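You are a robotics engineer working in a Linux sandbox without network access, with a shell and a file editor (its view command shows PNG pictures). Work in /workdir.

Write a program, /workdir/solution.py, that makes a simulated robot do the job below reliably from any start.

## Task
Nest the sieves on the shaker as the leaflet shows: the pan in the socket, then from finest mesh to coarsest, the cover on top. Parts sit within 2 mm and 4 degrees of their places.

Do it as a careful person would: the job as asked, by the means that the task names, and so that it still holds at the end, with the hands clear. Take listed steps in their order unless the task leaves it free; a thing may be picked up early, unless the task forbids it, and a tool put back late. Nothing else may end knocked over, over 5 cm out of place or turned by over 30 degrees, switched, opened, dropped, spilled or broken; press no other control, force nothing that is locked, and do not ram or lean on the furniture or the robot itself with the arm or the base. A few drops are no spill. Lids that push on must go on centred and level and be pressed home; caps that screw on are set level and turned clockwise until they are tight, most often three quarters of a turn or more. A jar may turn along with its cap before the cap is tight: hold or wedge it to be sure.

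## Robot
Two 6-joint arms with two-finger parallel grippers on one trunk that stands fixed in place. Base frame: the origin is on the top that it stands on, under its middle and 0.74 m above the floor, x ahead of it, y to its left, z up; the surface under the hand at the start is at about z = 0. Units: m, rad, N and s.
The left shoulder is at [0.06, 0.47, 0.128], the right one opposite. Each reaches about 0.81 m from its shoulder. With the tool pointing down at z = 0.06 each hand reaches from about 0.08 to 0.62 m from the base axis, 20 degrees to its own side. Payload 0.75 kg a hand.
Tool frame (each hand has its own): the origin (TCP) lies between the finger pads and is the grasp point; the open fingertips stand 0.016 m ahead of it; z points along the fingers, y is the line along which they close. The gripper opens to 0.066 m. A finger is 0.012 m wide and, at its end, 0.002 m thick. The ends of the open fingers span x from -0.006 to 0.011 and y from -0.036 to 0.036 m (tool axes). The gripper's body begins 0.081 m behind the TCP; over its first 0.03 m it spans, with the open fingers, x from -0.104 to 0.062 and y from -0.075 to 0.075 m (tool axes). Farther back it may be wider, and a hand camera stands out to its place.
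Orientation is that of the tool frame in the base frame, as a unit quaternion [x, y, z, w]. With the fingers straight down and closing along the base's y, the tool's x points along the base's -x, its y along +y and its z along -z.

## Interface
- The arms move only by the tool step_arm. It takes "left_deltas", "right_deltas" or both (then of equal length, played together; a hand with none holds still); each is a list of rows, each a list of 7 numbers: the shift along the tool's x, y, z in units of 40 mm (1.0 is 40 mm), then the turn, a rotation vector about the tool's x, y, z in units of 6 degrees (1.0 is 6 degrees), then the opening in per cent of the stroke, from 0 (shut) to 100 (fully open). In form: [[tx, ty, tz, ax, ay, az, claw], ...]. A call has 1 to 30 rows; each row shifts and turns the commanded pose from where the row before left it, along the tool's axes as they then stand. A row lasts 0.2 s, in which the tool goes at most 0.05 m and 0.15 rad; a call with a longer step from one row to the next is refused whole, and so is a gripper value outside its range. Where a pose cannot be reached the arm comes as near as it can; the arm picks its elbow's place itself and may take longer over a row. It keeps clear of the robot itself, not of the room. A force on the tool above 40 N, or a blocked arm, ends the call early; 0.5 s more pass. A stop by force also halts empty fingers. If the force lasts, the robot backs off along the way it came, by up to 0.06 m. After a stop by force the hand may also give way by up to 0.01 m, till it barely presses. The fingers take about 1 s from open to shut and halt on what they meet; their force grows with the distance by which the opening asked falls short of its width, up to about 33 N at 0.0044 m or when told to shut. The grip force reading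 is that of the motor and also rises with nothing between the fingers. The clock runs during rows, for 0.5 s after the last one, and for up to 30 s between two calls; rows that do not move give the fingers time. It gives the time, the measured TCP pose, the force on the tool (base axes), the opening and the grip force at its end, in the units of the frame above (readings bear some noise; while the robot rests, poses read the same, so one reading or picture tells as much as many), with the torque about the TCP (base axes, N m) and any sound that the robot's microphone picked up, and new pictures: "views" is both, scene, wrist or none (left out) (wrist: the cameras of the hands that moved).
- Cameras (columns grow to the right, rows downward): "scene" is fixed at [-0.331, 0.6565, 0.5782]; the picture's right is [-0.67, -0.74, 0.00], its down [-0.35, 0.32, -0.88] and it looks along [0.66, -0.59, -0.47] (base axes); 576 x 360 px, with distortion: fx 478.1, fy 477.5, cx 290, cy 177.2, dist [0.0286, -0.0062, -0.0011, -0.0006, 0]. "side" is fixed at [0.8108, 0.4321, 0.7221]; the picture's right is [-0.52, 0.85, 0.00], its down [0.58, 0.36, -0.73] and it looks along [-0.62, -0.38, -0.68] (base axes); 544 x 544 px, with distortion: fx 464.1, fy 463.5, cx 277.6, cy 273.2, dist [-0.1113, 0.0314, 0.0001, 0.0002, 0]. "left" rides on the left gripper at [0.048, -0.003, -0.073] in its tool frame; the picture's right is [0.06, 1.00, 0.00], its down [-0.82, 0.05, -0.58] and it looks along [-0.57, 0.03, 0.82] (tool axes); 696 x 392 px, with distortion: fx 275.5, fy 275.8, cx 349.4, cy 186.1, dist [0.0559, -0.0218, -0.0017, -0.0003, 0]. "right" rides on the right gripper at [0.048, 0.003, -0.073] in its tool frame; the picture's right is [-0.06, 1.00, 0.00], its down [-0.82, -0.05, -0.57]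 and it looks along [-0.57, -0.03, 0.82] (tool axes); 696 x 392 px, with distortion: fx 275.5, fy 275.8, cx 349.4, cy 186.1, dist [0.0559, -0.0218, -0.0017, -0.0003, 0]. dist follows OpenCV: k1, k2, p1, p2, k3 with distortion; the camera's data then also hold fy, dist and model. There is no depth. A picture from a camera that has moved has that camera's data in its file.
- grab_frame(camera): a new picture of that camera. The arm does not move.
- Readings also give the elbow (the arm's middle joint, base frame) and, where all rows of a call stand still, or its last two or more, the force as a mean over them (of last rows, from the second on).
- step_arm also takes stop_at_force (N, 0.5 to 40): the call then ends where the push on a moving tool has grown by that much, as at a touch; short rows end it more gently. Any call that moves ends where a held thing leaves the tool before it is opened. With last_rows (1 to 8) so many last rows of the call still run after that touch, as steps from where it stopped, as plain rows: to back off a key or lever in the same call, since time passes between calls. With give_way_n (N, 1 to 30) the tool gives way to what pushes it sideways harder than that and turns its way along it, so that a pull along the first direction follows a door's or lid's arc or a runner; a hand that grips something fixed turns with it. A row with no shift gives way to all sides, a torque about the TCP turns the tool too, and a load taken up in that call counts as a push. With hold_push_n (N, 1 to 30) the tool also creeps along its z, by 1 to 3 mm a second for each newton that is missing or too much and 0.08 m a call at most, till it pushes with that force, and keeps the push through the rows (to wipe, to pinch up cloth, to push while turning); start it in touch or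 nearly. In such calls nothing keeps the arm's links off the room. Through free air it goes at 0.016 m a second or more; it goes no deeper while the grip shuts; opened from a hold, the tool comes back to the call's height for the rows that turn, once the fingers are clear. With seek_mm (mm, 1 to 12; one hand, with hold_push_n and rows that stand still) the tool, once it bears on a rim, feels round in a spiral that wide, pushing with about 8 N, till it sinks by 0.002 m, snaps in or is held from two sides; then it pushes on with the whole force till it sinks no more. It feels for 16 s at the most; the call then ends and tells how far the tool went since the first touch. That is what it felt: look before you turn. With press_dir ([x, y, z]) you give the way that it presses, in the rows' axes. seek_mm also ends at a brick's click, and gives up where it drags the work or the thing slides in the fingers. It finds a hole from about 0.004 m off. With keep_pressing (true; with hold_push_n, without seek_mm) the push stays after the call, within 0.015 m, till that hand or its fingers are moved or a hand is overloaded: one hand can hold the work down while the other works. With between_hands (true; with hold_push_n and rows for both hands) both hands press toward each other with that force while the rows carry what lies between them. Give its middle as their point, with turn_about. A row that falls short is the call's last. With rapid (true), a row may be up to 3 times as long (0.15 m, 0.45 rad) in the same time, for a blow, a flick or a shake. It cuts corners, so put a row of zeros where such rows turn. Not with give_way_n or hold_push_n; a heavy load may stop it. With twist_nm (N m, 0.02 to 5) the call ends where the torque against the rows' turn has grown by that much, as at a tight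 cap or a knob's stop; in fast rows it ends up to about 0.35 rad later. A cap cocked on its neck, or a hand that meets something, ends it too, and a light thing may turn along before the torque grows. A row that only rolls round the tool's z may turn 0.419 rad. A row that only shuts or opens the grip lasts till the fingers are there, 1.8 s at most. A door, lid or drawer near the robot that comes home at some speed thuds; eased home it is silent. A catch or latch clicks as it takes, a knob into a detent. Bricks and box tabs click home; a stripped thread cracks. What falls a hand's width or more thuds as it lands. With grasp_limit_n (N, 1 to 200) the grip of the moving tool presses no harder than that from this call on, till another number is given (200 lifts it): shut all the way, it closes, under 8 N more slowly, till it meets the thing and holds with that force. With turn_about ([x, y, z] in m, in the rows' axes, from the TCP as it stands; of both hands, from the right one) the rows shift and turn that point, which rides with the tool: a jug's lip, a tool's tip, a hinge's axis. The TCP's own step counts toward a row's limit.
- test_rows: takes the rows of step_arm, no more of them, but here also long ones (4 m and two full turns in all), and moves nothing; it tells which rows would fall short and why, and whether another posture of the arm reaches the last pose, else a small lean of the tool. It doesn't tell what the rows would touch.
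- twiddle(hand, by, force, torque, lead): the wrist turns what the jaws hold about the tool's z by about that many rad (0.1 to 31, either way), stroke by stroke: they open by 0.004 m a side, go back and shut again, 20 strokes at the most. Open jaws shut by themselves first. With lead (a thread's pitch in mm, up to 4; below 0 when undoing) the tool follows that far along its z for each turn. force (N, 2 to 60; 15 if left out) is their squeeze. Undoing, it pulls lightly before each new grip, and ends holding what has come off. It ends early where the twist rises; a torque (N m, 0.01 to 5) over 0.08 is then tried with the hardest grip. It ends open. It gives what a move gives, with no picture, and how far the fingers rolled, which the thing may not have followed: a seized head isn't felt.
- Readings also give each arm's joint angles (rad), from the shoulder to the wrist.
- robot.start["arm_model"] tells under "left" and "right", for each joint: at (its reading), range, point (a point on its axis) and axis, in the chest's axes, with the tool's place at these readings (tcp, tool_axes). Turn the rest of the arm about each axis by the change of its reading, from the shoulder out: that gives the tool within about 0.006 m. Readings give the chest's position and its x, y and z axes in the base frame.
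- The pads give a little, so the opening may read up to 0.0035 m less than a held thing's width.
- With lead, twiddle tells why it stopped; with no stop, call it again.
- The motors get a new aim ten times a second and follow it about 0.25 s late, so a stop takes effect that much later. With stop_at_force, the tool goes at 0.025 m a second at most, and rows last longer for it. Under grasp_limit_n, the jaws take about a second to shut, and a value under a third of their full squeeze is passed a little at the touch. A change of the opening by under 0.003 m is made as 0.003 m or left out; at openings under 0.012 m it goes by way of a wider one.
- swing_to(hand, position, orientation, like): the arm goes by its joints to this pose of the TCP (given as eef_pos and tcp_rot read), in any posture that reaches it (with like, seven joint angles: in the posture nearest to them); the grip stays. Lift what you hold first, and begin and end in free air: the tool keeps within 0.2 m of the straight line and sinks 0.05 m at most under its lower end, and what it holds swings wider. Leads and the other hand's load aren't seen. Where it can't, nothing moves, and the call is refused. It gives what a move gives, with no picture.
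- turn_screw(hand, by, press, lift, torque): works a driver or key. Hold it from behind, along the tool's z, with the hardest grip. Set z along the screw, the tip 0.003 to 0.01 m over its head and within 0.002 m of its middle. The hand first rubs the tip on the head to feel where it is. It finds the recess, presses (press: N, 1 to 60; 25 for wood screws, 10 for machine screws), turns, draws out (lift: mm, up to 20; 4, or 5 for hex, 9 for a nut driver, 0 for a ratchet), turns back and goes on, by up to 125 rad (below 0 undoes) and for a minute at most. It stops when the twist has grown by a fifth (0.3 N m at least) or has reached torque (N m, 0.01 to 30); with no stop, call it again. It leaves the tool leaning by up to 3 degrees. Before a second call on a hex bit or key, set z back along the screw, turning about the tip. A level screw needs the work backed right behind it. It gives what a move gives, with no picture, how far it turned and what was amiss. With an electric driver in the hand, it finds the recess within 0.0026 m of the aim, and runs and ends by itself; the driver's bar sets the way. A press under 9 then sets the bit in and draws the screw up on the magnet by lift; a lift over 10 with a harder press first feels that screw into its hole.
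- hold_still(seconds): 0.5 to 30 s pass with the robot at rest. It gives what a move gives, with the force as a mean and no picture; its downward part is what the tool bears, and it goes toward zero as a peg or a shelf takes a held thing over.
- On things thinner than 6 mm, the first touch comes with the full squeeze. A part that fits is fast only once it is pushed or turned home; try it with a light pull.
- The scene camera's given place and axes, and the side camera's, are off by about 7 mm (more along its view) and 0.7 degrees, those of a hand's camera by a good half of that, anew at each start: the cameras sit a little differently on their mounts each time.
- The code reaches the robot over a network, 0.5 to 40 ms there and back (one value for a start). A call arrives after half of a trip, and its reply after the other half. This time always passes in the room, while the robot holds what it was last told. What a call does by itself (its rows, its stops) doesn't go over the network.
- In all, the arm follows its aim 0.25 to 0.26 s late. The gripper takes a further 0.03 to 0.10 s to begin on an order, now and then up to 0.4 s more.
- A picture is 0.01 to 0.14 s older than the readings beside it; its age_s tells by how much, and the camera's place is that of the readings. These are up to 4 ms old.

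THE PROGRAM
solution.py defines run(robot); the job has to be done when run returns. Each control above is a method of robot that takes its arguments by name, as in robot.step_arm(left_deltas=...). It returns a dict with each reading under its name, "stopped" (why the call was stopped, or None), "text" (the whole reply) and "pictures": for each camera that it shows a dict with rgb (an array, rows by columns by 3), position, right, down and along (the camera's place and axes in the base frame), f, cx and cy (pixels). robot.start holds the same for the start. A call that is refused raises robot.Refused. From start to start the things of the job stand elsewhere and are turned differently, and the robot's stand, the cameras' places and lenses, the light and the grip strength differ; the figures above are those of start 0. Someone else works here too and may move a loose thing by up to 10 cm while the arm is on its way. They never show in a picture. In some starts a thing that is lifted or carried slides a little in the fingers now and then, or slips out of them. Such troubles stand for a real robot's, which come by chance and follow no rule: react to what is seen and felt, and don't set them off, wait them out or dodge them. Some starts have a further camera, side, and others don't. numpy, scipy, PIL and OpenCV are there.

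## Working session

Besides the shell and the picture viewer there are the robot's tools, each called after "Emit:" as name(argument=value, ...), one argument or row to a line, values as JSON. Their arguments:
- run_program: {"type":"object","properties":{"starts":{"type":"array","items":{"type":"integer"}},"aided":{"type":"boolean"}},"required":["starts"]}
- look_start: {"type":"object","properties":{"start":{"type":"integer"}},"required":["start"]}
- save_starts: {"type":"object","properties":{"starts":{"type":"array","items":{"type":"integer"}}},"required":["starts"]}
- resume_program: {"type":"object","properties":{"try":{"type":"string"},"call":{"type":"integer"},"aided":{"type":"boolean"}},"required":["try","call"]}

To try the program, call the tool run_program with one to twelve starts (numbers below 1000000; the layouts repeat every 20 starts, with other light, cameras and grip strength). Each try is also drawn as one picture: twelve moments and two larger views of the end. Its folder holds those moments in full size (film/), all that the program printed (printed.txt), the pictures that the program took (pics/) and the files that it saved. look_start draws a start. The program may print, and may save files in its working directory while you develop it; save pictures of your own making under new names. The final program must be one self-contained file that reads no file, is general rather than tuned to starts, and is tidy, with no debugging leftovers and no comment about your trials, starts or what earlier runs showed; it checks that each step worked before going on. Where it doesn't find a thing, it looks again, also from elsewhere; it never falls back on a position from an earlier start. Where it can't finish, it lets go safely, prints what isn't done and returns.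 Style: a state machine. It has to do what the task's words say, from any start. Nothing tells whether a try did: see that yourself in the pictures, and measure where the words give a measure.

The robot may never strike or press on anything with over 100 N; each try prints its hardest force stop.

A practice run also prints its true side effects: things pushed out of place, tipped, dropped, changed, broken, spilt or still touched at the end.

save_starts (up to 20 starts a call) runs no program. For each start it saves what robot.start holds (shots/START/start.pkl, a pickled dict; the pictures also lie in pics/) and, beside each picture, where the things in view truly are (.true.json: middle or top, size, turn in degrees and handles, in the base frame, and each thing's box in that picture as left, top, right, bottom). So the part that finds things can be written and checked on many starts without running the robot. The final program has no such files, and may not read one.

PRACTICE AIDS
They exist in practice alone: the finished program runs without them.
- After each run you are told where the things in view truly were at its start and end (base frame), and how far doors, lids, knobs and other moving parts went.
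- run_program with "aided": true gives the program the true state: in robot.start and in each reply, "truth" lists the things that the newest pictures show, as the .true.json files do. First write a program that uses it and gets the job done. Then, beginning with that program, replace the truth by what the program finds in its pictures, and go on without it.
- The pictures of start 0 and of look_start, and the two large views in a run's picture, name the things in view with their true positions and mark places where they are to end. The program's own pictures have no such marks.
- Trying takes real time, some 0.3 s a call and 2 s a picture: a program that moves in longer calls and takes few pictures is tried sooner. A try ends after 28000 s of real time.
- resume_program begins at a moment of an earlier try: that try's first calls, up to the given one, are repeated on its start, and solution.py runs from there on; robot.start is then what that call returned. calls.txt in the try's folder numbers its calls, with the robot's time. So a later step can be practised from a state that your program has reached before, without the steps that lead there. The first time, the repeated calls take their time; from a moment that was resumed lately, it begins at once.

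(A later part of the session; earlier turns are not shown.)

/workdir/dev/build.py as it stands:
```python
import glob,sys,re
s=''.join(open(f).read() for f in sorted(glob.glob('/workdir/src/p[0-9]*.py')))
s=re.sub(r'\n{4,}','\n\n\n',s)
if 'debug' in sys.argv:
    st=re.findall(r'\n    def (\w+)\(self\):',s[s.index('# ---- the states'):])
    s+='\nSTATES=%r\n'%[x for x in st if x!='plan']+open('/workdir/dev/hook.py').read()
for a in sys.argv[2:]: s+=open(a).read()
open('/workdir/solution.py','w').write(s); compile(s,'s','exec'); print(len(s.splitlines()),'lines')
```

Emit:
run_program(
  starts=[120,100,123,126,131,128],
  aided=true,
)

```text
start 120: the program ran to its end; ended at 840 s after 692 calls; force stops 0; side effects: none; picture: runs/035_start120/film.png
truly, at the start (base frame, m): sieve shaker middle [0.289, -0.052, 0.042], turned -93.0 degrees; receiver pan middle [0.192, -0.315, 0.026], turned -58.0 degrees; purple test sieve middle [0.301, 0.202, 0.026], turned 176.0 degrees; blue test sieve middle [0.34, -0.178, 0.026], turned 6.0 degrees; green test sieve middle [0.211, 0.205, 0.026], turned -144.0 degrees; yellow test sieve middle [0.237, -0.205, 0.026], turned -90.0 degrees; orange test sieve middle [0.175, 0.322, 0.022], turned -109.0 degrees; red test sieve middle [0.349, 0.308, 0.026], turned 0.0 degrees; black test sieve middle [0.29, -0.358, 0.022], turned 42.0 degrees; sieve cover middle [0.237, 0.122, 0.024], turned -90.0 degrees; wide sieve board middle [0.28, 0.21, 0.005], turned -90.0 degrees; sieve nest leaflet middle [0.529, 0.206, 0.133], turned -95.0 degrees; short sieve board middle [0.28, -0.25, 0.005], turned -90.0 degrees
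truly, at the end (base frame, m): sieve shaker middle [0.289, -0.052, 0.042], turned -93.0 degrees; receiver pan middle [0.288, -0.053, 0.088], turned -44.0 degrees; purple test sieve middle [0.289, -0.054, 0.112], turned 135.0 degrees; blue test sieve middle [0.289, -0.053, 0.136], turned -30.0 degrees; green test sieve middle [0.289, -0.052, 0.16], turned -120.0 degrees; yellow test sieve middle [0.288, -0.052, 0.184], turned -83.0 degrees; orange test sieve middle [0.289, -0.052, 0.208], turned -14.0 degrees; red test sieve middle [0.289, -0.051, 0.232], turned -8.0 degrees; black test sieve middle [0.289, -0.052, 0.256], turned 49.0 degrees; sieve cover middle [0.289, -0.052, 0.278], turned -64.0 degrees; short sieve board middle [0.28, -0.25, 0.005], turned -90.0 degrees; wide sieve board middle [0.28, 0.21, 0.005], turned -90.0 degrees; sieve nest leaflet middle [0.529, 0.206, 0.133], turned -95.0 degrees
END level 9 pics 127 cpu 98 {'search': 1, 'shift': 4} [] gauges [0.5, 0.6, 0.5, 'X', 0.8, 0.7, 0.7, 'X', 1.5, 1.0, 1.0, 1.0, 1.2, 'X', 1.0]

start 100: the program ran to its end; ended at 881 s after 751 calls; force stops 0; side effects: none; picture: runs/035_start100/film.png
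truly, at the start (base frame, m): sieve shaker middle [0.289, -0.052, 0.042], turned -93.0 degrees; receiver pan middle [0.192, -0.315, 0.026], turned -58.0 degrees; purple test sieve middle [0.301, 0.202, 0.026], turned 176.0 degrees; blue test sieve middle [0.34, -0.178, 0.026], turned 6.0 degrees; green test sieve middle [0.211, 0.205, 0.026], turned -144.0 degrees; yellow test sieve middle [0.237, -0.205, 0.026], turned -90.0 degrees; orange test sieve middle [0.175, 0.322, 0.022], turned -109.0 degrees; red test sieve middle [0.349, 0.308, 0.026], turned 0.0 degrees; black test sieve middle [0.29, -0.358, 0.022], turned 42.0 degrees; sieve cover middle [0.237, 0.122, 0.024], turned -90.0 degrees; wide sieve board middle [0.28, 0.21, 0.005], turned -90.0 degrees; sieve nest leaflet middle [0.529, 0.206, 0.133], turned -95.0 degrees; short sieve board middle [0.28, -0.25, 0.005], turned -90.0 degrees
truly, at the end (base frame, m): sieve shaker middle [0.289, -0.052, 0.042], turned -93.0 degrees; receiver pan middle [0.289, -0.053, 0.088], turned -44.0 degrees; purple test sieve middle [0.288, -0.052, 0.112], turned 135.0 degrees; blue test sieve middle [0.288, -0.052, 0.136], turned -31.0 degrees; green test sieve middle [0.289, -0.053, 0.16], turned -120.0 degrees; yellow test sieve middle [0.289, -0.053, 0.184], turned -84.0 degrees; orange test sieve middle [0.289, -0.053, 0.208], turned -13.0 degrees; red test sieve middle [0.289, -0.052, 0.232], turned -8.0 degrees; black test sieve middle [0.289, -0.052, 0.256], turned 60.0 degrees; sieve cover middle [0.29, -0.053, 0.278], turned -63.0 degrees; short sieve board middle [0.28, -0.25, 0.005], turned -90.0 degrees; wide sieve board middle [0.28, 0.21, 0.005], turned -90.0 degrees; sieve nest leaflet middle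 [0.529, 0.206, 0.133], turned -95.0 degrees
truly, parts that move: brown sample box front wall turns from 90 (shut) to 0 (open) degrees: -0 at the start, -0 to -0 on the way, -0 at the end; brown sample box right front ear turns from 90 (shut) to 0 (open) degrees: -0 at the start, -0 to -0 on the way, -0 at the end
END level 9 pics 134 cpu 94 {'shift': 5} [] gauges [1.4, 0.1, 1.1, 0.9, 'X', 1.2, 1.5, 0.8, 0.7, 'X', 1.1, 1.1, 1.1, 1.1, 'X', 1.1]

start 123: the program ran to its end; ended at 847 s after 699 calls; force stops 0; side effects: none; picture: runs/035_start123/film.png
truly, at the start (base frame, m): sieve shaker middle [0.293, -0.103, 0.042], turned -88.0 degrees; receiver pan middle [0.243, -0.387, 0.026], turned -81.0 degrees; purple test sieve middle [0.367, 0.242, 0.026], turned -151.0 degrees; blue test sieve middle [0.32, -0.24, 0.026], turned 171.0 degrees; green test sieve middle [0.174, 0.249, 0.022], turned 114.0 degrees; yellow test sieve middle [0.208, -0.251, 0.026], turned -90.0 degrees; orange test sieve middle [0.364, 0.074, 0.026], turned -115.0 degrees; red test sieve middle [0.237, 0.16, 0.026], turned -90.0 degrees; black test sieve middle [0.334, -0.364, 0.026], turned -166.0 degrees; sieve cover middle [0.255, 0.069, 0.024], turned 149.0 degrees; wide sieve board middle [0.28, 0.16, 0.005], turned -90.0 degrees; sieve nest leaflet middle [0.564, 0.162, 0.133], turned -91.0 degrees; short sieve board middle [0.28, -0.3, 0.005], turned -90.0 degrees
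truly, at the end (base frame, m): sieve shaker middle [0.293, -0.103, 0.042], turned -88.0 degrees; receiver pan middle [0.293, -0.104, 0.088], turned -49.0 degrees; purple test sieve middle [0.293, -0.104, 0.112], turned -153.0 degrees; blue test sieve middle [0.293, -0.105, 0.136], turned 166.0 degrees; green test sieve middle [0.294, -0.105, 0.16], turned 158.0 degrees; yellow test sieve middle [0.293, -0.104, 0.184], turned -91.0 degrees; orange test sieve middle [0.293, -0.104, 0.208], turned -101.0 degrees; red test sieve middle [0.293, -0.104, 0.232], turned -68.0 degrees; black test sieve middle [0.293, -0.103, 0.256], turned -130.0 degrees; sieve cover middle [0.294, -0.103, 0.278], turned 176.0 degrees; short sieve board middle [0.28, -0.3, 0.005], turned -90.0 degrees; wide sieve board middle [0.28, 0.16, 0.005], turned -90.0 degrees; sieve nest leaflet middle [0.564, 0.162, 0.133], turned -91.0 degrees
END level 9 pics 123 cpu 98 {'recover': 1, 'lost': 1, 'withdraw': 1, 'search': 1, 'shift': 3} ['A move ended early: stopped in row 4 (right hand): the held thing left the tool; the comma', 'The blue part has left the fingers.'] gauges [0.3, 0.5, 0.9, 'X', 0.6, 1.0, 0.7, 'X', 1.2, 1.2, 1.2, 1.2, 'X', 1.3]

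start 126: the program ran to its end; ended at 869 s after 734 calls; force stops 0; side effects: none; picture: runs/035_start126/film.png
truly, at the start (base frame, m): sieve shaker middle [0.242, -0.041, 0.042], turned 105.0 degrees; receiver pan middle [0.211, -0.324, 0.026], turned 0.0 degrees; purple test sieve middle [0.394, 0.167, 0.017], turned -4.0 degrees; blue test sieve middle [0.323, -0.23, 0.026], turned -86.0 degrees; green test sieve middle [0.184, 0.284, 0.024], turned -135.0 degrees; yellow test sieve middle [0.181, -0.236, 0.023], turned -12.0 degrees; orange test sieve middle [0.319, 0.131, 0.026], turned -92.0 degrees; red test sieve middle [0.351, 0.3, 0.026], turned 34.0 degrees; black test sieve middle [0.329, -0.319, 0.026], turned -86.0 degrees; sieve cover middle [0.217, 0.159, 0.024], turned -104.0 degrees; wide sieve board middle [0.279, 0.221, 0.005], turned -92.0 degrees; sieve nest leaflet middle [0.556, 0.203, 0.133], turned -87.0 degrees; short sieve board middle [0.283, -0.277, 0.005], turned -86.0 degrees
truly, at the end (base frame, m): sieve shaker middle [0.242, -0.041, 0.042], turned 105.0 degrees; receiver pan middle [0.242, -0.041, 0.088], turned 23.0 degrees; purple test sieve middle [0.243, -0.041, 0.112], turned -57.0 degrees; blue test sieve middle [0.243, -0.041, 0.136], turned -68.0 degrees; green test sieve middle [0.243, -0.04, 0.16], turned -70.0 degrees; yellow test sieve middle [0.242, -0.04, 0.184], turned 11.0 degrees; orange test sieve middle [0.243, -0.04, 0.208], turned -88.0 degrees; red test sieve middle [0.242, -0.041, 0.232], turned 23.0 degrees; black test sieve middle [0.241, -0.04, 0.256], turned -68.0 degrees; sieve cover middle [0.242, -0.04, 0.278], turned -83.0 degrees; short sieve board middle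 [0.283, -0.277, 0.005], turned -86.0 degrees; wide sieve board middle [0.276, 0.222, 0.005], turned -92.0 degrees; sieve nest leaflet middle [0.556, 0.203, 0.133], turned -87.0 degrees
END level 9 pics 132 cpu 102 {'recover': 1, 'lost': 1, 'withdraw': 1, 'inspect': 1, 'search': 1, 'shift': 4} ['A move ended early: stopped in row 6 (right hand): the held thing left the tool; the comma', 'The blue part has left the fingers.'] gauges [0.9, 0.8, 0.6, 'X', 1.0, 1.0, 0.9, 'X', 1.0, 1.0, 1.1, 1.1, 'X', 1.8, 1.2]

start 131: the program ran to its end; ended at 865 s after 759 calls; force stops 0; side effects: none; picture: runs/035_start131/film.png
truly, at the start (base frame, m): sieve shaker middle [0.34, -0.039, 0.042], turned 106.0 degrees; receiver pan middle [0.283, -0.333, 0.026], turned -179.0 degrees; purple test sieve middle [0.39, 0.249, 0.026], turned 31.0 degrees; blue test sieve middle [0.349, -0.207, 0.026], turned 0.0 degrees; green test sieve middle [0.229, 0.289, 0.023], turned -97.0 degrees; yellow test sieve middle [0.257, -0.253, 0.026], turned 84.0 degrees; orange test sieve middle [0.409, 0.115, 0.026], turned 47.0 degrees; red test sieve middle [0.287, 0.21, 0.026], turned -90.0 degrees; black test sieve middle [0.378, -0.305, 0.026], turned -94.0 degrees; sieve cover middle [0.287, 0.122, 0.024], turned -90.0 degrees; wide sieve board middle [0.33, 0.21, 0.005], turned -90.0 degrees; short sieve board middle [0.338, -0.257, 0.005], turned -94.0 degrees; sieve nest leaflet middle [0.581, 0.259, 0.133], turned -92.0 degrees
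truly, at the end (base frame, m): sieve shaker middle [0.34, -0.039, 0.042], turned 106.0 degrees; receiver pan middle [0.34, -0.039, 0.088], turned -170.0 degrees; purple test sieve middle [0.34, -0.039, 0.112], turned 12.0 degrees; blue test sieve middle [0.339, -0.039, 0.136], turned 11.0 degrees; green test sieve middle [0.339, -0.04, 0.16], turned -170.0 degrees; yellow test sieve middle [0.34, -0.04, 0.184], turned 93.0 degrees; orange test sieve middle [0.339, -0.04, 0.208], turned 49.0 degrees; red test sieve middle [0.34, -0.039, 0.232], turned -73.0 degrees; black test sieve middle [0.34, -0.039, 0.256], turned -35.0 degrees; sieve cover middle [0.34, -0.039, 0.278], turned -67.0 degrees; short sieve board middle [0.338, -0.257, 0.005], turned -94.0 degrees; wide sieve board middle [0.33, 0.21, 0.005], turned -90.0 degrees; sieve nest leaflet middle [0.581, 0.259, 0.133], turned -92.0 degrees
END level 9 pics 126 cpu 88 {'shift': 4} [] gauges [1.0, 1.2, 1.1, 'X', 1.1, 1.0, 1.0, 'X', 1.8, 0.6, 0.7, 0.6, 0.9, 'X', 1.2]

start 128: the program ran to its end; ended at 850 s after 731 calls; force stops 0; side effects: none; picture: runs/035_start128/film.png
truly, at the start (base frame, m): sieve shaker middle [0.296, -0.052, 0.042], turned -90.0 degrees; receiver pan middle [0.201, -0.287, 0.026], turned 37.0 degrees; purple test sieve middle [0.166, 0.301, 0.022], turned -33.0 degrees; blue test sieve middle [0.333, -0.191, 0.026], turned 87.0 degrees; green test sieve middle [0.313, 0.302, 0.026], turned 129.0 degrees; yellow test sieve middle [0.237, -0.205, 0.026], turned -90.0 degrees; orange test sieve middle [0.312, 0.129, 0.026], turned -91.0 degrees; red test sieve middle [0.227, 0.218, 0.026], turned -91.0 degrees; black test sieve middle [0.36,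 -0.342, 0.022], turned -167.0 degrees; sieve cover middle [0.226, 0.13, 0.024], turned -91.0 degrees; wide sieve board middle [0.27, 0.217, 0.005], turned -91.0 degrees; sieve nest leaflet middle [0.504, 0.224, 0.133], turned -88.0 degrees; short sieve board middle [0.28, -0.25, 0.005], turned -90.0 degrees
truly, at the end (base frame, m): sieve shaker middle [0.296, -0.052, 0.042], turned -90.0 degrees; receiver pan middle [0.296, -0.052, 0.088], turned 44.0 degrees; purple test sieve middle [0.296, -0.052, 0.112], turned 62.0 degrees; blue test sieve middle [0.297, -0.053, 0.136], turned 145.0 degrees; green test sieve middle [0.297, -0.052, 0.16], turned 125.0 degrees; yellow test sieve middle [0.296, -0.051, 0.184], turned -85.0 degrees; orange test sieve middle [0.296, -0.052, 0.208], turned -133.0 degrees; red test sieve middle [0.296, -0.051, 0.232], turned -71.0 degrees; black test sieve middle [0.295, -0.051, 0.256], turned -100.0 degrees; sieve cover middle [0.296, -0.051, 0.278], turned -62.0 degrees; short sieve board middle [0.28, -0.25, 0.005], turned -90.0 degrees; wide sieve board middle [0.27, 0.217, 0.005], turned -91.0 degrees; sieve nest leaflet middle [0.504, 0.224, 0.133], turned -88.0 degrees
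END level 9 pics 130 cpu 101 {'withdraw': 1, 'search': 1, 'shift': 4} [] gauges [0.9, 1.4, 0.5, 1.2, 'X', 0.7, 1.0, 0.8, 'X', 1.0, 1.0, 1.1, 1.1, 'X', 1.3]
```

```bash
cd /workdir && for s in 120 100 123; do echo $s; grep "   gauge" runs/035_start$s/debug.txt | cut -c1-200; done; cat dev/final.py | head -60
```

```text
120
   gauge purple (-0.5,-0.1) true [-1.  0.]
   gauge blue (-0.5,0.1) (-0.2,0.2) true [0. 0.]
   gauge green (-0.5,0.0) (-0.1,0.1) (0.1,-0.1) true [0. 0.]
   gauge green (-0.6,0.1) (-0.5,0.2) (-0.8,0.1) true [-1.  0.]
   gauge yellow (-0.7,-0.0) (-0.2,0.1) (0.1,0.2) (0.7,0.1) true [0. 0.]
   gauge orange (-0.7,-0.1) (-0.3,0.2) (-0.1,0.1) (0.0,-0.3) (-0.4,-0.4) true [ 0. -1.]
   gauge orange (-0.1,-1.5) (0.4,-1.5) (0.6,-0.5) (0.1,-0.3) (-0.3,-0.2) true [ 0. -1.]
   gauge orange (-0.3,-1.0) (-0.1,-0.7) (-0.2,0.3) (-0.4,-0.1) (-0.0,-0.6) true [ 0. -1.]
   gauge red (-0.2,-1.0) (0.1,-0.6) (-0.0,0.2) (-0.2,-0.1) (-0.2,-0.0) (-0.4,0.1) true [-1.  0.]
   gauge black (-0.3,-1.0) (-0.2,-0.5) (-0.2,0.3) (-0.4,-0.0) (-0.3,0.1) (-0.5,-0.0) (-0.1,-0.7) true [ 0. -1.]
   gauge cover (-0.1,-1.2) (0.2,-0.6) (0.0,0.2) (-0.1,-0.2) (0.1,-0.1) (-0.1,-0.2) (0.3,0.1) (0.2,-0.4) true [-1. -1.]
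   gauge cover (-0.2,-1.0) (-0.0,-0.5) (-0.1,0.3) (-0.3,0.0) (0.2,0.3) (0.6,0.7) (0.4,0.2) (0.1,-0.5) true [0. 0.]
100
   gauge purple (1.1,-0.9) true [ 1. -1.]
   gauge purple (-0.1,-0.0) true [0. 0.]
   gauge blue (-0.1,0.9) (0.0,1.1) true [0. 1.]
   gauge green (-0.5,0.7) (-0.4,0.8) (-0.5,0.5) true [-1.  0.]
   gauge green (-0.7,0.2) (-0.4,-0.1) (0.4,-1.2) true [ 0. -2.]
   gauge yellow (-0.6,0.2) (-0.3,-0.2) (0.4,-1.3) (0.4,-1.4) true [ 0. -2.]
   gauge yellow (-0.7,0.2) (-0.4,0.1) (0.3,0.2) (-0.2,-0.1) true [ 0. -1.]
   gauge orange (-0.7,0.3) (-0.2,0.2) (0.3,0.2) (-0.0,-0.1) (0.0,0.0) true [ 0. -1.]
   gauge orange (-1.0,0.5) (-0.8,0.3) (0.0,-0.7) (0.4,-0.9) (0.3,-0.7) true [ 0. -1.]
   gauge red (-0.9,0.6) (-0.6,0.4) (0.2,-0.7) (0.4,-0.7) (0.4,-0.5) (0.7,-0.2) true [ 1. -1.]
   gauge black (-0.9,0.5) (-0.9,0.5) (0.1,-0.7) (0.4,-0.9) (0.5,-0.6) (0.9,-0.4) (0.4,-0.5) true [ 0. -1.]
   gauge cover (-1.0,0.5) (-0.8,0.2) (-0.1,-0.8) (0.2,-0.8) (0.2,-0.6) (0.5,-0.3) (0.2,-0.3) (0.3,-0.0) true [1. 0.]
   gauge cover (-0.9,0.6) (-0.8,0.5) (0.0,-0.5) (0.3,-0.5) (0.2,-0.1) (0.1,0.4) (-0.1,-0.1) (0.6,-0.4) true [ 1. -1.]
123
   gauge purple (0.0,-0.3) true [ 1. -1.]
   gauge blue (0.2,-0.2) (0.5,-0.2) true [ 1. -1.]
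   gauge green (-0.3,-0.3) (-0.7,0.0) (-0.9,0.2) true [0. 0.]
   gauge green (-0.6,0.2) (-0.1,-0.3) (0.3,-0.5) true [ 1. -1.]
   gauge yellow (-0.6,0.3) (-0.0,0.0) (0.4,-0.5) (0.7,-0.7) true [ 1. -1.]
   gauge orange (-0.6,0.3) (-0.1,-0.0) (0.1,-0.2) (-0.5,-0.0) (-0.6,0.0) true [ 0. -1.]
   gauge orange (-0.2,-1.0) (0.2,-1.2) (0.4,-0.8) (0.3,-0.3) (0.2,0.0) true [ 0. -1.]
   gauge red (-0.4,-0.9) (-0.1,-1.2) (0.2,-0.8) (0.3,-0.2) (0.1,0.3) (-0.7,0.0) true [ 0. -1.]
   gauge black (-0.4,-0.9) (0.1,-1.2) (0.5,-1.0) (0.4,-0.5) (0.2,0.1) (-0.5,-0.1) (0.2,-0.9) true [ 1. -1.]
   gauge cover (-0.4,-1.1) (0.0,-1.1) (0.4,-0.8) (0.3,-0.4) (0.2,-0.1) (0.1,-0.3) (0.8,-0.4) (0.4,-0.4) true [ 1. -1.]
   gauge cover (-0.6,-1.1) (-0.2,-1.3) (-0.0,-1.1) (-0.4,-0.7) (-0.9,-0.5) (-1.2,-0.1) (-0.6,0.4) (-0.1,-0.1) true [1. 0.]
# offsets of all levels from the side pictures of a clean run. usage: final.py [all] runs...
import sys,json
args=sys.argv[1:]; __name__='x'
exec(open('/workdir/dev/fits.py').read())
ALL='all' in args
def view(f):
    m=json.load(open(f[:-4]+'.json')); m=m.get('camera',m) if isinstance(m.get('camera'),dict) else m
    return View(dict(m,rgb=cv2.imread(f)[...,::-1]))
def isside(v,f):
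    a=v.axes[2]; return abs(a[1])>0.45 and abs(a[2])<0.62 and 0.2<v.eye[2]<0.34
def meas(v,f,top):
    d=np.array([v.axes[2][0],v.axes[2][1],0]); 
    fit=locate(v,FOOT,Guess(Pose(top,UP),8*MM,8*MM,3*DEG))
    foot=refine(v,FOOT,Guess(fit.pose,2*MM,MM,2*DEG),np.zeros(5),(1.4,0.9,0.6,0.6)); out=[]
    for l in range(9):
        place=foot.pose.raised(sum(KINDS[n].rise for n in NEST[:l+1]))
        p=refine(v,KNOB if l==8 else BAND,Guess(place,2*MM,MM,0.01*DEG),np.zeros(5),(3,2,1.4,0.9,0.6,0.6))
        ac=unit(np.cross(place.axis,place.top-v.eye)); out.append((ac[:2],(p.pose.top-place.top)@ac/MM,min(p.match,foot.match)))
    return out
for run in [a for a in args if a!='all']:
    P=pics(run); top=None
    import re
    V=[(f,view(f)) for f in P]; S=[(f,v) for f,v in V if isside(v,f)]
    print(run,len(S),[os.path.basename(f)[:-4] for f,v in S][-4:])
    pairs=[(S[i],S[i+1]) for i in range(len(S)-1) if S[i][0][-8:]!=S[i+1][0][-8:] and P.index(S[i+1][0])==P.index(S[i][0])+1]
    for pair in (pairs if ALL else pairs[-1:]):
        (f,a),(g,b)=pair
        A=np.array([a.axes[2][:2],-b.axes[2][:2]]).T; t=np.linalg.solve(A,(b.eye-a.eye)[:2]); top=np.r_[a.eye[:2]+t[0]*a.axes[2][:2],0.084]
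        top=np.array(SH[run]) if 'SH' in globals() else top
        r=[meas(v,f,top) for f,v in pair]
        print(os.path.basename(f)[:3],' '.join('(%.1f,%.1f)'%tuple(np.linalg.solve(np.array([x[0],y[0]]),[x[1],y[1]])) if min(x[2],y[2])>0.4 else '--' for x,y in zip(*r)))
```

```bash
cd /workdir && python3 dev/build.py debug && cp solution.py tmp/dbg_v9.py && python3 dev/build.py && cp solution.py tmp/solution_v9.py && rm -rf tmp/src_v9 && cp -r src tmp/src_v9 && awk 'length>120' solution.py; python3 -m pyflakes solution.py 2>&1 | head; grep -n "open(\|truth\|pickle\|print(" solution.py
```

```text
1757 lines
1642 lines
python3.13: No module named pyflakes
1194:                print("A move ended early:", reason)
1587:        print("The", self.name, "part has left the fingers.")
1635:            print("Not nested:", ", ".join(NEST[self.level:]))
1638:                print(f"Not centred: {name} sits {norm(offset) / MM:.1f} mm off the socket's axis.")
```

Emit:
run_program(
  starts=[136,137,138,139,140,141,142,143,144,145,146,147],
)

```text
start 136: the program ran to its end; ended at 760 s after 610 calls; force stops 0; side effects: none; picture: runs/036_start136/film.png
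truly, at the start (base frame, m): sieve shaker middle [0.236, -0.05, 0.042], turned -172.0 degrees; receiver pan middle [0.101, -0.291, 0.026], turned -84.0 degrees; purple test sieve middle [0.288, 0.254, 0.021], turned 71.0 degrees; blue test sieve middle [0.278, -0.192, 0.024], turned 42.0 degrees; green test sieve middle [0.137, 0.298, 0.026], turned -90.0 degrees; yellow test sieve middle [0.137, -0.205, 0.026], turned -90.0 degrees; orange test sieve middle [0.288, 0.117, 0.021], turned -60.0 degrees; red test sieve middle [0.137, 0.21, 0.026], turned -90.0 degrees; black test sieve middle [0.264, -0.323, 0.026], turned -124.0 degrees; sieve cover middle [0.137, 0.122, 0.024], turned -90.0 degrees; sieve nest leaflet middle [0.445, 0.191, 0.133], turned -91.0 degrees; wide sieve board middle [0.18, 0.21, 0.005], turned -90.0 degrees; short sieve board middle [0.18, -0.25, 0.005], turned -90.0 degrees
truly, at the end (base frame, m): sieve shaker middle [0.236, -0.05, 0.042], turned -172.0 degrees; receiver pan middle [0.236, -0.05, 0.088], turned -6.0 degrees; purple test sieve middle [0.236, -0.05, 0.112], turned 33.0 degrees; blue test sieve middle [0.236, -0.051, 0.136], turned 46.0 degrees; green test sieve middle [0.237, -0.051, 0.16], turned -177.0 degrees; yellow test sieve middle [0.237, -0.05, 0.184], turned -96.0 degrees; orange test sieve middle [0.236, -0.05, 0.208], turned -84.0 degrees; red test sieve middle [0.236, -0.05, 0.232], turned -130.0 degrees; black test sieve middle [0.236, -0.05, 0.256], turned -93.0 degrees; sieve cover middle [0.236, -0.05, 0.278], turned -63.0 degrees; short sieve board middle [0.18, -0.25, 0.005], turned -90.0 degrees; sieve nest leaflet middle [0.445, 0.191, 0.133], turned -91.0 degrees; wide sieve board middle [0.18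, 0.21, 0.005], turned -90.0 degrees
A move ended early: stopped in row 8 (right hand): the held thing left the tool; the commanded pose is now the measured one
The yellow part has left the fingers.
A move ended early: stopped in row 8 (right hand): the held thing left the tool; the commanded pose is now the measured one
The yellow part has left the fingers.

start 137: the program ran to its end; ended at 777 s after 654 calls; force stops 0; side effects: none; picture: runs/036_start137/film.png
truly, at the start (base frame, m): sieve shaker middle [0.28, -0.082, 0.042], turned -97.0 degrees; receiver pan middle [0.274, -0.406, 0.023], turned 76.0 degrees; purple test sieve middle [0.431, 0.187, 0.023], turned -44.0 degrees; blue test sieve middle [0.37, -0.254, 0.026], turned -91.0 degrees; green test sieve middle [0.221, 0.265, 0.021], turned -146.0 degrees; yellow test sieve middle [0.241, -0.229, 0.026], turned 118.0 degrees; orange test sieve middle [0.41, 0.08, 0.026], turned -66.0 degrees; red test sieve middle [0.322, 0.264, 0.026], turned -134.0 degrees; black test sieve middle [0.409, -0.359, 0.026], turned -45.0 degrees; sieve cover middle [0.292, 0.124, 0.024], turned -127.0 degrees; wide sieve board middle [0.331, 0.164, 0.005], turned -91.0 degrees; short sieve board middle [0.327, -0.299, 0.005], turned -91.0 degrees; sieve nest leaflet middle [0.584, 0.19, 0.133], turned -89.0 degrees
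truly, at the end (base frame, m): sieve shaker middle [0.28, -0.082, 0.042], turned -97.0 degrees; receiver pan middle [0.28, -0.082, 0.088], turned 108.0 degrees; purple test sieve middle [0.28, -0.082, 0.112], turned -83.0 degrees; blue test sieve middle [0.28, -0.082, 0.136], turned -70.0 degrees; green test sieve middle [0.281, -0.081, 0.16], turned 169.0 degrees; yellow test sieve middle [0.281, -0.081, 0.184], turned 124.0 degrees; orange test sieve middle [0.28, -0.082, 0.208], turned -54.0 degrees; red test sieve middle [0.281, -0.081, 0.232], turned -134.0 degrees; black test sieve middle [0.28, -0.082, 0.256], turned -5.0 degrees; sieve cover middle [0.28, -0.082, 0.278], turned -108.0 degrees; short sieve board middle [0.327, -0.299, 0.005], turned -91.0 degrees; wide sieve board middle [0.331, 0.164, 0.005], turned -91.0 degrees; sieve nest leaflet middle [0.584, 0.19, 0.133], turned -89.0 degrees

start 138: the program ran to its end; ended at 672 s after 538 calls; force stops 0; side effects: none; picture: runs/036_start138/film.png
truly, at the start (base frame, m): sieve shaker middle [0.246, -0.021, 0.042], turned -2.0 degrees; receiver pan middle [0.25, -0.357, 0.024], turned 164.0 degrees; purple test sieve middle [0.323, 0.21, 0.026], turned -90.0 degrees; blue test sieve middle [0.365, -0.188, 0.026], turned 15.0 degrees; green test sieve middle [0.317, 0.292, 0.026], turned -69.0 degrees; yellow test sieve middle [0.228, -0.206, 0.026], turned 164.0 degrees; orange test sieve middle [0.359, 0.124, 0.026], turned -68.0 degrees; red test sieve middle [0.237, 0.21, 0.026], turned -90.0 degrees; black test sieve middle [0.354, -0.283, 0.026], turned -116.0 degrees; sieve cover middle [0.244, 0.136, 0.024], turned -2.0 degrees; wide sieve board middle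 [0.28, 0.21, 0.005], turned -90.0 degrees; sieve nest leaflet middle [0.52, 0.205, 0.133], turned -91.0 degrees; short sieve board middle [0.285, -0.252, 0.005], turned -84.0 degrees
truly, at the end (base frame, m): sieve shaker middle [0.246, -0.021, 0.042], turned -2.0 degrees; receiver pan middle [0.247, -0.022, 0.088], turned 177.0 degrees; purple test sieve middle [0.247, -0.022, 0.112], turned -115.0 degrees; blue test sieve middle [0.246, -0.021, 0.136], turned 40.0 degrees; green test sieve middle [0.247, -0.022, 0.16], turned -63.0 degrees; yellow test sieve middle [0.247, -0.021, 0.184], turned 173.0 degrees; orange test sieve middle [0.246, -0.021, 0.208], turned -86.0 degrees; red test sieve middle [0.246, -0.021, 0.232], turned -74.0 degrees; black test sieve middle [0.245, -0.022, 0.256], turned -100.0 degrees; sieve cover middle [0.245, -0.021, 0.278], turned 14.0 degrees; short sieve board middle [0.285, -0.252, 0.005], turned -84.0 degrees; wide sieve board middle [0.28, 0.21, 0.005], turned -90.0 degrees; sieve nest leaflet middle [0.52, 0.205, 0.133], turned -91.0 degrees

start 139: the program ran to its end; ended at 678 s after 556 calls; force stops 0; side effects: none; picture: runs/036_start139/film.png
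truly, at the start (base frame, m): sieve shaker middle [0.234, -0.09, 0.042], turned 167.0 degrees; receiver pan middle [0.187, -0.345, 0.026], turned -90.0 degrees; purple test sieve middle [0.32, 0.12, 0.022], turned -112.0 degrees; blue test sieve middle [0.328, -0.243, 0.024], turned 20.0 degrees; green test sieve middle [0.194, 0.259, 0.026], turned -99.0 degrees; yellow test sieve middle [0.187, -0.255, 0.026], turned -90.0 degrees; orange test sieve middle [0.278, 0.241, 0.026], turned -83.0 degrees; red test sieve middle [0.18, 0.172, 0.026], turned -99.0 degrees; black test sieve middle [0.317, -0.388, 0.022], turned 140.0 degrees; sieve cover middle [0.166, 0.086, 0.024], turned -99.0 degrees; sieve nest leaflet middle [0.507, 0.135, 0.133], turned -88.0 degrees; wide sieve board middle [0.223, 0.166, 0.005], turned -99.0 degrees; short sieve board middle [0.23, -0.3, 0.005], turned -90.0 degrees
truly, at the end (base frame, m): sieve shaker middle [0.234, -0.09, 0.042], turned 167.0 degrees; receiver pan middle [0.234, -0.09, 0.088], turned 22.0 degrees; purple test sieve middle [0.234, -0.09, 0.112], turned -143.0 degrees; blue test sieve middle [0.235, -0.089, 0.136], turned 54.0 degrees; green test sieve middle [0.234, -0.089, 0.16], turned -94.0 degrees; yellow test sieve middle [0.234, -0.089, 0.184], turned -82.0 degrees; orange test sieve middle [0.234, -0.09, 0.208], turned -83.0 degrees; red test sieve middle [0.234, -0.09, 0.232], turned -74.0 degrees; black test sieve middle [0.234, -0.09, 0.256], turned -142.0 degrees; sieve cover middle [0.234, -0.09, 0.278], turned -129.0 degrees; short sieve board middle [0.228, -0.3, 0.005], turned -91.0 degrees; wide sieve board middle [0.223, 0.166, 0.005], turned -99.0 degrees; sieve nest leaflet middle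 [0.507, 0.135, 0.133], turned -88.0 degrees
A move ended early: stopped in row 8 (right hand): the held thing left the tool; the commanded pose is now the measured one
The yellow part has left the fingers.

start 140: the program ran to its end; ended at 725 s after 578 calls; force stops 0; side effects: none; picture: runs/036_start140/film.png
truly, at the start (base frame, m): sieve shaker middle [0.289, -0.052, 0.042], turned -93.0 degrees; receiver pan middle [0.192, -0.315, 0.026], turned -58.0 degrees; purple test sieve middle [0.301, 0.202, 0.026], turned 176.0 degrees; blue test sieve middle [0.34, -0.178, 0.026], turned 6.0 degrees; green test sieve middle [0.211, 0.205, 0.026], turned -144.0 degrees; yellow test sieve middle [0.237, -0.205, 0.026], turned -90.0 degrees; orange test sieve middle [0.175, 0.322, 0.022], turned -109.0 degrees; red test sieve middle [0.349, 0.308, 0.026], turned 0.0 degrees; black test sieve middle [0.29, -0.358, 0.022], turned 42.0 degrees; sieve cover middle [0.237, 0.122, 0.024], turned -90.0 degrees; wide sieve board middle [0.28, 0.21, 0.005], turned -90.0 degrees; sieve nest leaflet middle [0.529, 0.206, 0.133], turned -95.0 degrees; short sieve board middle [0.28, -0.25, 0.005], turned -90.0 degrees
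truly, at the end (base frame, m): sieve shaker middle [0.289, -0.052, 0.042], turned -93.0 degrees; receiver pan middle [0.289, -0.052, 0.088], turned -45.0 degrees; purple test sieve middle [0.289, -0.052, 0.112], turned 137.0 degrees; blue test sieve middle [0.29, -0.052, 0.136], turned -29.0 degrees; green test sieve middle [0.29, -0.052, 0.16], turned -117.0 degrees; yellow test sieve middle [0.29, -0.052, 0.184], turned -85.0 degrees; orange test sieve middle [0.289, -0.052, 0.208], turned 128.0 degrees; red test sieve middle [0.289, -0.052, 0.232], turned -12.0 degrees; black test sieve middle [0.289, -0.052, 0.256], turned 49.0 degrees; sieve cover middle [0.289, -0.052, 0.278], turned -61.0 degrees; short sieve board middle [0.28, -0.25, 0.005], turned -90.0 degrees; wide sieve board middle [0.28, 0.21, 0.005], turned -90.0 degrees; sieve nest leaflet middle [0.529, 0.206, 0.133], turned -95.0 degrees
A move ended early: stopped in row 8 (left hand): the held thing left the tool; the commanded pose is now the measured one
The green part has left the fingers.

start 141: the program ran to its end; ended at 725 s after 575 calls; force stops 0; side effects: none; picture: runs/036_start141/film.png
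truly, at the start (base frame, m): sieve shaker middle [0.301, -0.048, 0.042], turned -86.0 degrees; receiver pan middle [0.246, -0.306, 0.026], turned -81.0 degrees; purple test sieve middle [0.314, 0.205, 0.026], turned -92.0 degrees; blue test sieve middle [0.271, -0.192, 0.026], turned -158.0 degrees; green test sieve middle [0.303, 0.293, 0.026], turned -71.0 degrees; yellow test sieve middle [0.186, -0.221, 0.026], turned -142.0 degrees; orange test sieve middle [0.311, 0.118, 0.026], turned -92.0 degrees; red test sieve middle [0.212, 0.228, 0.026], turned 94.0 degrees; black test sieve middle [0.343, -0.321, 0.026], turned -45.0 degrees; sieve cover middle [0.225, 0.12, 0.024], turned -92.0 degrees; short sieve board middle [0.282, -0.255, 0.005], turned -81.0 degrees; wide sieve board middle [0.271, 0.207, 0.005], turned -92.0 degrees; sieve nest leaflet middle [0.527, 0.187, 0.133], turned -94.0 degrees
truly, at the end (base frame, m): sieve shaker middle [0.301, -0.048, 0.042], turned -86.0 degrees; receiver pan middle [0.301, -0.048, 0.088], turned -51.0 degrees; purple test sieve middle [0.301, -0.048, 0.112], turned -173.0 degrees; blue test sieve middle [0.301, -0.048, 0.136], turned -151.0 degrees; green test sieve middle [0.302, -0.048, 0.16], turned -74.0 degrees; yellow test sieve middle [0.301, -0.048, 0.184], turned -141.0 degrees; orange test sieve middle [0.3, -0.048, 0.208], turned -132.0 degrees; red test sieve middle [0.301, -0.048, 0.232], turned 116.0 degrees; black test sieve middle [0.301, -0.048, 0.256], turned -32.0 degrees; sieve cover middle [0.3, -0.048, 0.278], turned -62.0 degrees; short sieve board middle [0.282, -0.255, 0.005], turned -81.0 degrees; wide sieve board middle [0.271, 0.207, 0.005], turned -92.0 degrees; sieve nest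 leaflet middle [0.527, 0.187, 0.133], turned -94.0 degrees
A move ended early: stopped in row 8 (left hand): the held thing left the tool; the commanded pose is now the measured one
The purple part has left the fingers.
A move ended early: stopped in row 8 (left hand): the held thing left the tool; the commanded pose is now the measured one
The green part has left the fingers.

start 142: the program ran to its end; ended at 645 s after 546 calls; force stops 0; side effects: none; picture: runs/036_start142/film.png
truly, at the start (base frame, m): sieve shaker middle [0.286, -0.077, 0.042], turned 5.0 degrees; receiver pan middle [0.287, -0.346, 0.026], turned -103.0 degrees; purple test sieve middle [0.436, 0.181, 0.022], turned -119.0 degrees; blue test sieve middle [0.421, -0.295, 0.026], turned -20.0 degrees; green test sieve middle [0.396, 0.272, 0.026], turned 166.0 degrees; yellow test sieve middle [0.337, -0.276, 0.026], turned 7.0 degrees; orange test sieve middle [0.434, 0.086, 0.022], turned -147.0 degrees; red test sieve middle [0.281, 0.112, 0.026], turned -96.0 degrees; black test sieve middle [0.37, -0.365, 0.026], turned -103.0 degrees; sieve cover middle [0.3, 0.274, 0.024], turned -147.0 degrees; wide sieve board middle [0.33, 0.16, 0.005], turned -90.0 degrees; short sieve board middle [0.338, -0.312, 0.005], turned -103.0 degrees; sieve nest leaflet middle [0.609, 0.146, 0.133], turned -88.0 degrees
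truly, at the end (base frame, m): sieve shaker middle [0.286, -0.077, 0.042], turned 5.0 degrees; receiver pan middle [0.287, -0.078, 0.088], turned -72.0 degrees; purple test sieve middle [0.286, -0.077, 0.112], turned -151.0 degrees; blue test sieve middle [0.287, -0.077, 0.136], turned 24.0 degrees; green test sieve middle [0.287, -0.077, 0.16], turned 98.0 degrees; yellow test sieve middle [0.287, -0.077, 0.184], turned 31.0 degrees; orange test sieve middle [0.287, -0.078, 0.208], turned 169.0 degrees; red test sieve middle [0.287, -0.077, 0.232], turned -77.0 degrees; black test sieve middle [0.286, -0.077, 0.256], turned -63.0 degrees; sieve cover middle [0.286, -0.078, 0.278], turned -146.0 degrees; short sieve board middle [0.338, -0.312, 0.005], turned -103.0 degrees; wide sieve board middle [0.33, 0.16, 0.005], turned -90.0 degrees

start 143: the program ran to its end; ended at 668 s after 546 calls; force stops 0; side effects: none; picture: runs/036_start143/film.png
truly, at the start (base frame, m): sieve shaker middle [0.293, -0.103, 0.042], turned -88.0 degrees; receiver pan middle [0.243, -0.387, 0.026], turned -81.0 degrees; purple test sieve middle [0.367, 0.242, 0.026], turned -151.0 degrees; blue test sieve middle [0.32, -0.24, 0.026], turned 171.0 degrees; green test sieve middle [0.174, 0.249, 0.022], turned 114.0 degrees; yellow test sieve middle [0.208, -0.251, 0.026], turned -90.0 degrees; orange test sieve middle [0.364, 0.074, 0.026], turned -115.0 degrees; red test sieve middle [0.237, 0.16, 0.026], turned -90.0 degrees; black test sieve middle [0.334, -0.364, 0.026], turned -166.0 degrees; sieve cover middle [0.255, 0.069, 0.024], turned 149.0 degrees; short sieve board middle [0.28, -0.3, 0.005], turned -90.0 degrees; wide sieve board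 middle [0.28, 0.16, 0.005], turned -90.0 degrees; sieve nest leaflet middle [0.564, 0.162, 0.133], turned -91.0 degrees
truly, at the end (base frame, m): sieve shaker middle [0.293, -0.103, 0.042], turned -88.0 degrees; receiver pan middle [0.293, -0.104, 0.088], turned -47.0 degrees; purple test sieve middle [0.293, -0.104, 0.112], turned -152.0 degrees; blue test sieve middle [0.293, -0.104, 0.136], turned 147.0 degrees; green test sieve middle [0.293, -0.104, 0.16], turned 160.0 degrees; yellow test sieve middle [0.294, -0.105, 0.184], turned -88.0 degrees; orange test sieve middle [0.293, -0.104, 0.208], turned -102.0 degrees; red test sieve middle [0.294, -0.104, 0.232], turned -68.0 degrees; black test sieve middle [0.293, -0.104, 0.256], turned -133.0 degrees; sieve cover middle [0.293, -0.104, 0.278], turned 175.0 degrees; short sieve board middle [0.28, -0.3, 0.005], turned -90.0 degrees; wide sieve board middle [0.28, 0.16, 0.005], turned -90.0 degrees; sieve nest leaflet middle [0.564, 0.162, 0.133], turned -91.0 degrees

start 144: the program ran to its end; ended at 658 s after 533 calls; force stops 0; side effects: none; picture: runs/036_start144/film.png
truly, at the start (base frame, m): sieve shaker middle [0.35, -0.09, 0.042], turned -90.0 degrees; receiver pan middle [0.258, -0.37, 0.026], turned -30.0 degrees; purple test sieve middle [0.436, 0.2, 0.022], turned 16.0 degrees; blue test sieve middle [0.389, -0.321, 0.026], turned -110.0 degrees; green test sieve middle [0.265, 0.27, 0.026], turned -43.0 degrees; yellow test sieve middle [0.26, -0.237, 0.022], turned 170.0 degrees; orange test sieve middle [0.398, 0.094, 0.026], turned 123.0 degrees; red test sieve middle [0.284, 0.174, 0.026], turned 101.0 degrees; black test sieve middle [0.344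, -0.405, 0.026], turned 152.0 degrees; sieve cover middle [0.287, 0.072, 0.024], turned -90.0 degrees; wide sieve board middle [0.33, 0.16, 0.005], turned -90.0 degrees; sieve nest leaflet middle [0.602, 0.188, 0.133], turned -90.0 degrees; short sieve board middle [0.334, -0.339, 0.005], turned -100.0 degrees
truly, at the end (base frame, m): sieve shaker middle [0.35, -0.09, 0.042], turned -90.0 degrees; receiver pan middle [0.35, -0.09, 0.088], turned 7.0 degrees; purple test sieve middle [0.35, -0.09, 0.112], turned -22.0 degrees; blue test sieve middle [0.35, -0.09, 0.136], turned -82.0 degrees; green test sieve middle [0.35, -0.09, 0.16], turned -31.0 degrees; yellow test sieve middle [0.351, -0.09, 0.184], turned 131.0 degrees; orange test sieve middle [0.35, -0.09, 0.208], turned 148.0 degrees; red test sieve middle [0.35, -0.09, 0.232], turned 121.0 degrees; black test sieve middle [0.35, -0.09, 0.256], turned 172.0 degrees; sieve cover middle [0.35, -0.09, 0.278], turned -62.0 degrees; short sieve board middle [0.334, -0.339, 0.005], turned -100.0 degrees; wide sieve board middle [0.33, 0.16, 0.005], turned -90.0 degrees; sieve nest leaflet middle [0.602, 0.188, 0.133], turned -90.0 degrees

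start 145: the program ran to its end; ended at 625 s after 508 calls; force stops 0; side effects: none; picture: runs/036_start145/film.png
truly, at the start (base frame, m): sieve shaker middle [0.35, -0.09, 0.042], turned -90.0 degrees; receiver pan middle [0.255, -0.346, 0.026], turned 142.0 degrees; purple test sieve middle [0.441, 0.16, 0.021], turned 177.0 degrees; blue test sieve middle [0.409, -0.264, 0.026], turned 53.0 degrees; green test sieve middle [0.27, 0.229, 0.026], turned -99.0 degrees; yellow test sieve middle [0.255, -0.231, 0.026], turned -149.0 degrees; orange test sieve middle [0.354, 0.141, 0.026], turned -1.0 degrees; red test sieve middle [0.372, 0.262, 0.026], turned 28.0 degrees; black test sieve middle [0.424, -0.389, 0.023], turned -86.0 degrees; sieve cover middle [0.266, 0.093, 0.024], turned 50.0 degrees; wide sieve board middle [0.33, 0.16, 0.005], turned -90.0 degrees; short sieve board middle [0.333, -0.308, 0.005], turned -94.0 degrees; sieve nest leaflet middle [0.59, 0.226, 0.133], turned -88.0 degrees
truly, at the end (base frame, m): sieve shaker middle [0.35, -0.09, 0.042], turned -90.0 degrees; receiver pan middle [0.35, -0.09, 0.088], turned 161.0 degrees; purple test sieve middle [0.351, -0.09, 0.112], turned 133.0 degrees; blue test sieve middle [0.35, -0.091, 0.136], turned 86.0 degrees; green test sieve middle [0.35, -0.09, 0.16], turned -82.0 degrees; yellow test sieve middle [0.35, -0.09, 0.184], turned -147.0 degrees; orange test sieve middle [0.351, -0.09, 0.208], turned -55.0 degrees; red test sieve middle [0.35, -0.09, 0.232], turned 29.0 degrees; black test sieve middle [0.35, -0.09, 0.256], turned -45.0 degrees; sieve cover middle [0.35, -0.091, 0.278], turned 79.0 degrees; short sieve board middle [0.333, -0.308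, 0.005], turned -94.0 degrees; wide sieve board middle [0.33, 0.16, 0.005], turned -90.0 degrees; sieve nest leaflet middle [0.59, 0.226, 0.133], turned -88.0 degrees

start 146: the program ran to its end; ended at 645 s after 551 calls; force stops 0; side effects: none; picture: runs/036_start146/film.png
truly, at the start (base frame, m): sieve shaker middle [0.242, -0.041, 0.042], turned 105.0 degrees; receiver pan middle [0.211, -0.324, 0.026], turned 0.0 degrees; purple test sieve middle [0.394, 0.167, 0.017], turned -4.0 degrees; blue test sieve middle [0.323, -0.23, 0.026], turned -86.0 degrees; green test sieve middle [0.184, 0.284, 0.024], turned -135.0 degrees; yellow test sieve middle [0.181, -0.236, 0.023], turned -12.0 degrees; orange test sieve middle [0.319, 0.131, 0.026], turned -92.0 degrees; red test sieve middle [0.351, 0.3, 0.026], turned 34.0 degrees; black test sieve middle [0.329, -0.319, 0.026], turned -86.0 degrees; sieve cover middle [0.217, 0.159, 0.024], turned -104.0 degrees; wide sieve board middle [0.279, 0.221, 0.005], turned -92.0 degrees; short sieve board middle [0.283, -0.277, 0.005], turned -86.0 degrees; sieve nest leaflet middle [0.556, 0.203, 0.133], turned -87.0 degrees
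truly, at the end (base frame, m): sieve shaker middle [0.242, -0.041, 0.042], turned 105.0 degrees; receiver pan middle [0.242, -0.04, 0.088], turned 23.0 degrees; purple test sieve middle [0.242, -0.041, 0.112], turned -61.0 degrees; blue test sieve middle [0.242, -0.041, 0.136], turned -63.0 degrees; green test sieve middle [0.242, -0.041, 0.16], turned -70.0 degrees; yellow test sieve middle [0.242, -0.041, 0.184], turned -8.0 degrees; orange test sieve middle [0.242, -0.041, 0.208], turned -130.0 degrees; red test sieve middle [0.242, -0.041, 0.232], turned 23.0 degrees; black test sieve middle [0.242, -0.041, 0.256], turned -29.0 degrees; sieve cover middle [0.242, -0.041, 0.278], turned -82.0 degrees; short sieve board middle [0.284, -0.277, 0.005], turned -86.0 degrees; wide sieve board middle [0.277, 0.221, 0.005], turned -92.0 degrees; sieve nest leaflet middle [0.556, 0.203, 0.133], turned -87.0 degrees

start 147: the program ran to its end; ended at 603 s after 513 calls; force stops 0; side effects: none; picture: runs/036_start147/film.png
truly, at the start (base frame, m): sieve shaker middle [0.3, -0.04, 0.042], turned -90.0 degrees; receiver pan middle [0.209, -0.302, 0.026], turned -64.0 degrees; purple test sieve middle [0.356, 0.312, 0.026], turned 21.0 degrees; blue test sieve middle [0.324, -0.23, 0.026], turned -96.0 degrees; green test sieve middle [0.388, 0.21, 0.021], turned -138.0 degrees; yellow test sieve middle [0.189, -0.178, 0.022], turned 24.0 degrees; orange test sieve middle [0.346, 0.118, 0.026], turned 180.0 degrees; red test sieve middle [0.291, 0.205, 0.026], turned 26.0 degrees; black test sieve middle [0.315, -0.319, 0.026], turned -96.0 degrees; sieve cover middle [0.237, 0.122, 0.024], turned -90.0 degrees; wide sieve board middle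 [0.28, 0.21, 0.005], turned -90.0 degrees; sieve nest leaflet middle [0.543, 0.262, 0.133], turned -91.0 degrees; short sieve board middle [0.276, -0.27, 0.005], turned -96.0 degrees
truly, at the end (base frame, m): sieve shaker middle [0.3, -0.04, 0.042], turned -90.0 degrees; receiver pan middle [0.3, -0.04, 0.088], turned -51.0 degrees; purple test sieve middle [0.301, -0.039, 0.112], turned 5.0 degrees; blue test sieve middle [0.301, -0.04, 0.136], turned -77.0 degrees; green test sieve middle [0.3, -0.04, 0.16], turned -175.0 degrees; yellow test sieve middle [0.3, -0.04, 0.184], turned -22.0 degrees; orange test sieve middle [0.3, -0.04, 0.208], turned -164.0 degrees; red test sieve middle [0.3, -0.04, 0.232], turned 40.0 degrees; black test sieve middle [0.3, -0.039, 0.256], turned -86.0 degrees; sieve cover middle [0.3, -0.04, 0.278], turned -58.0 degrees; short sieve board middle [0.276, -0.27, 0.005], turned -96.0 degrees; wide sieve board middle [0.28, 0.21, 0.005], turned -90.0 degrees; sieve nest leaflet middle [0.543, 0.262, 0.133], turned -91.0 degrees
```

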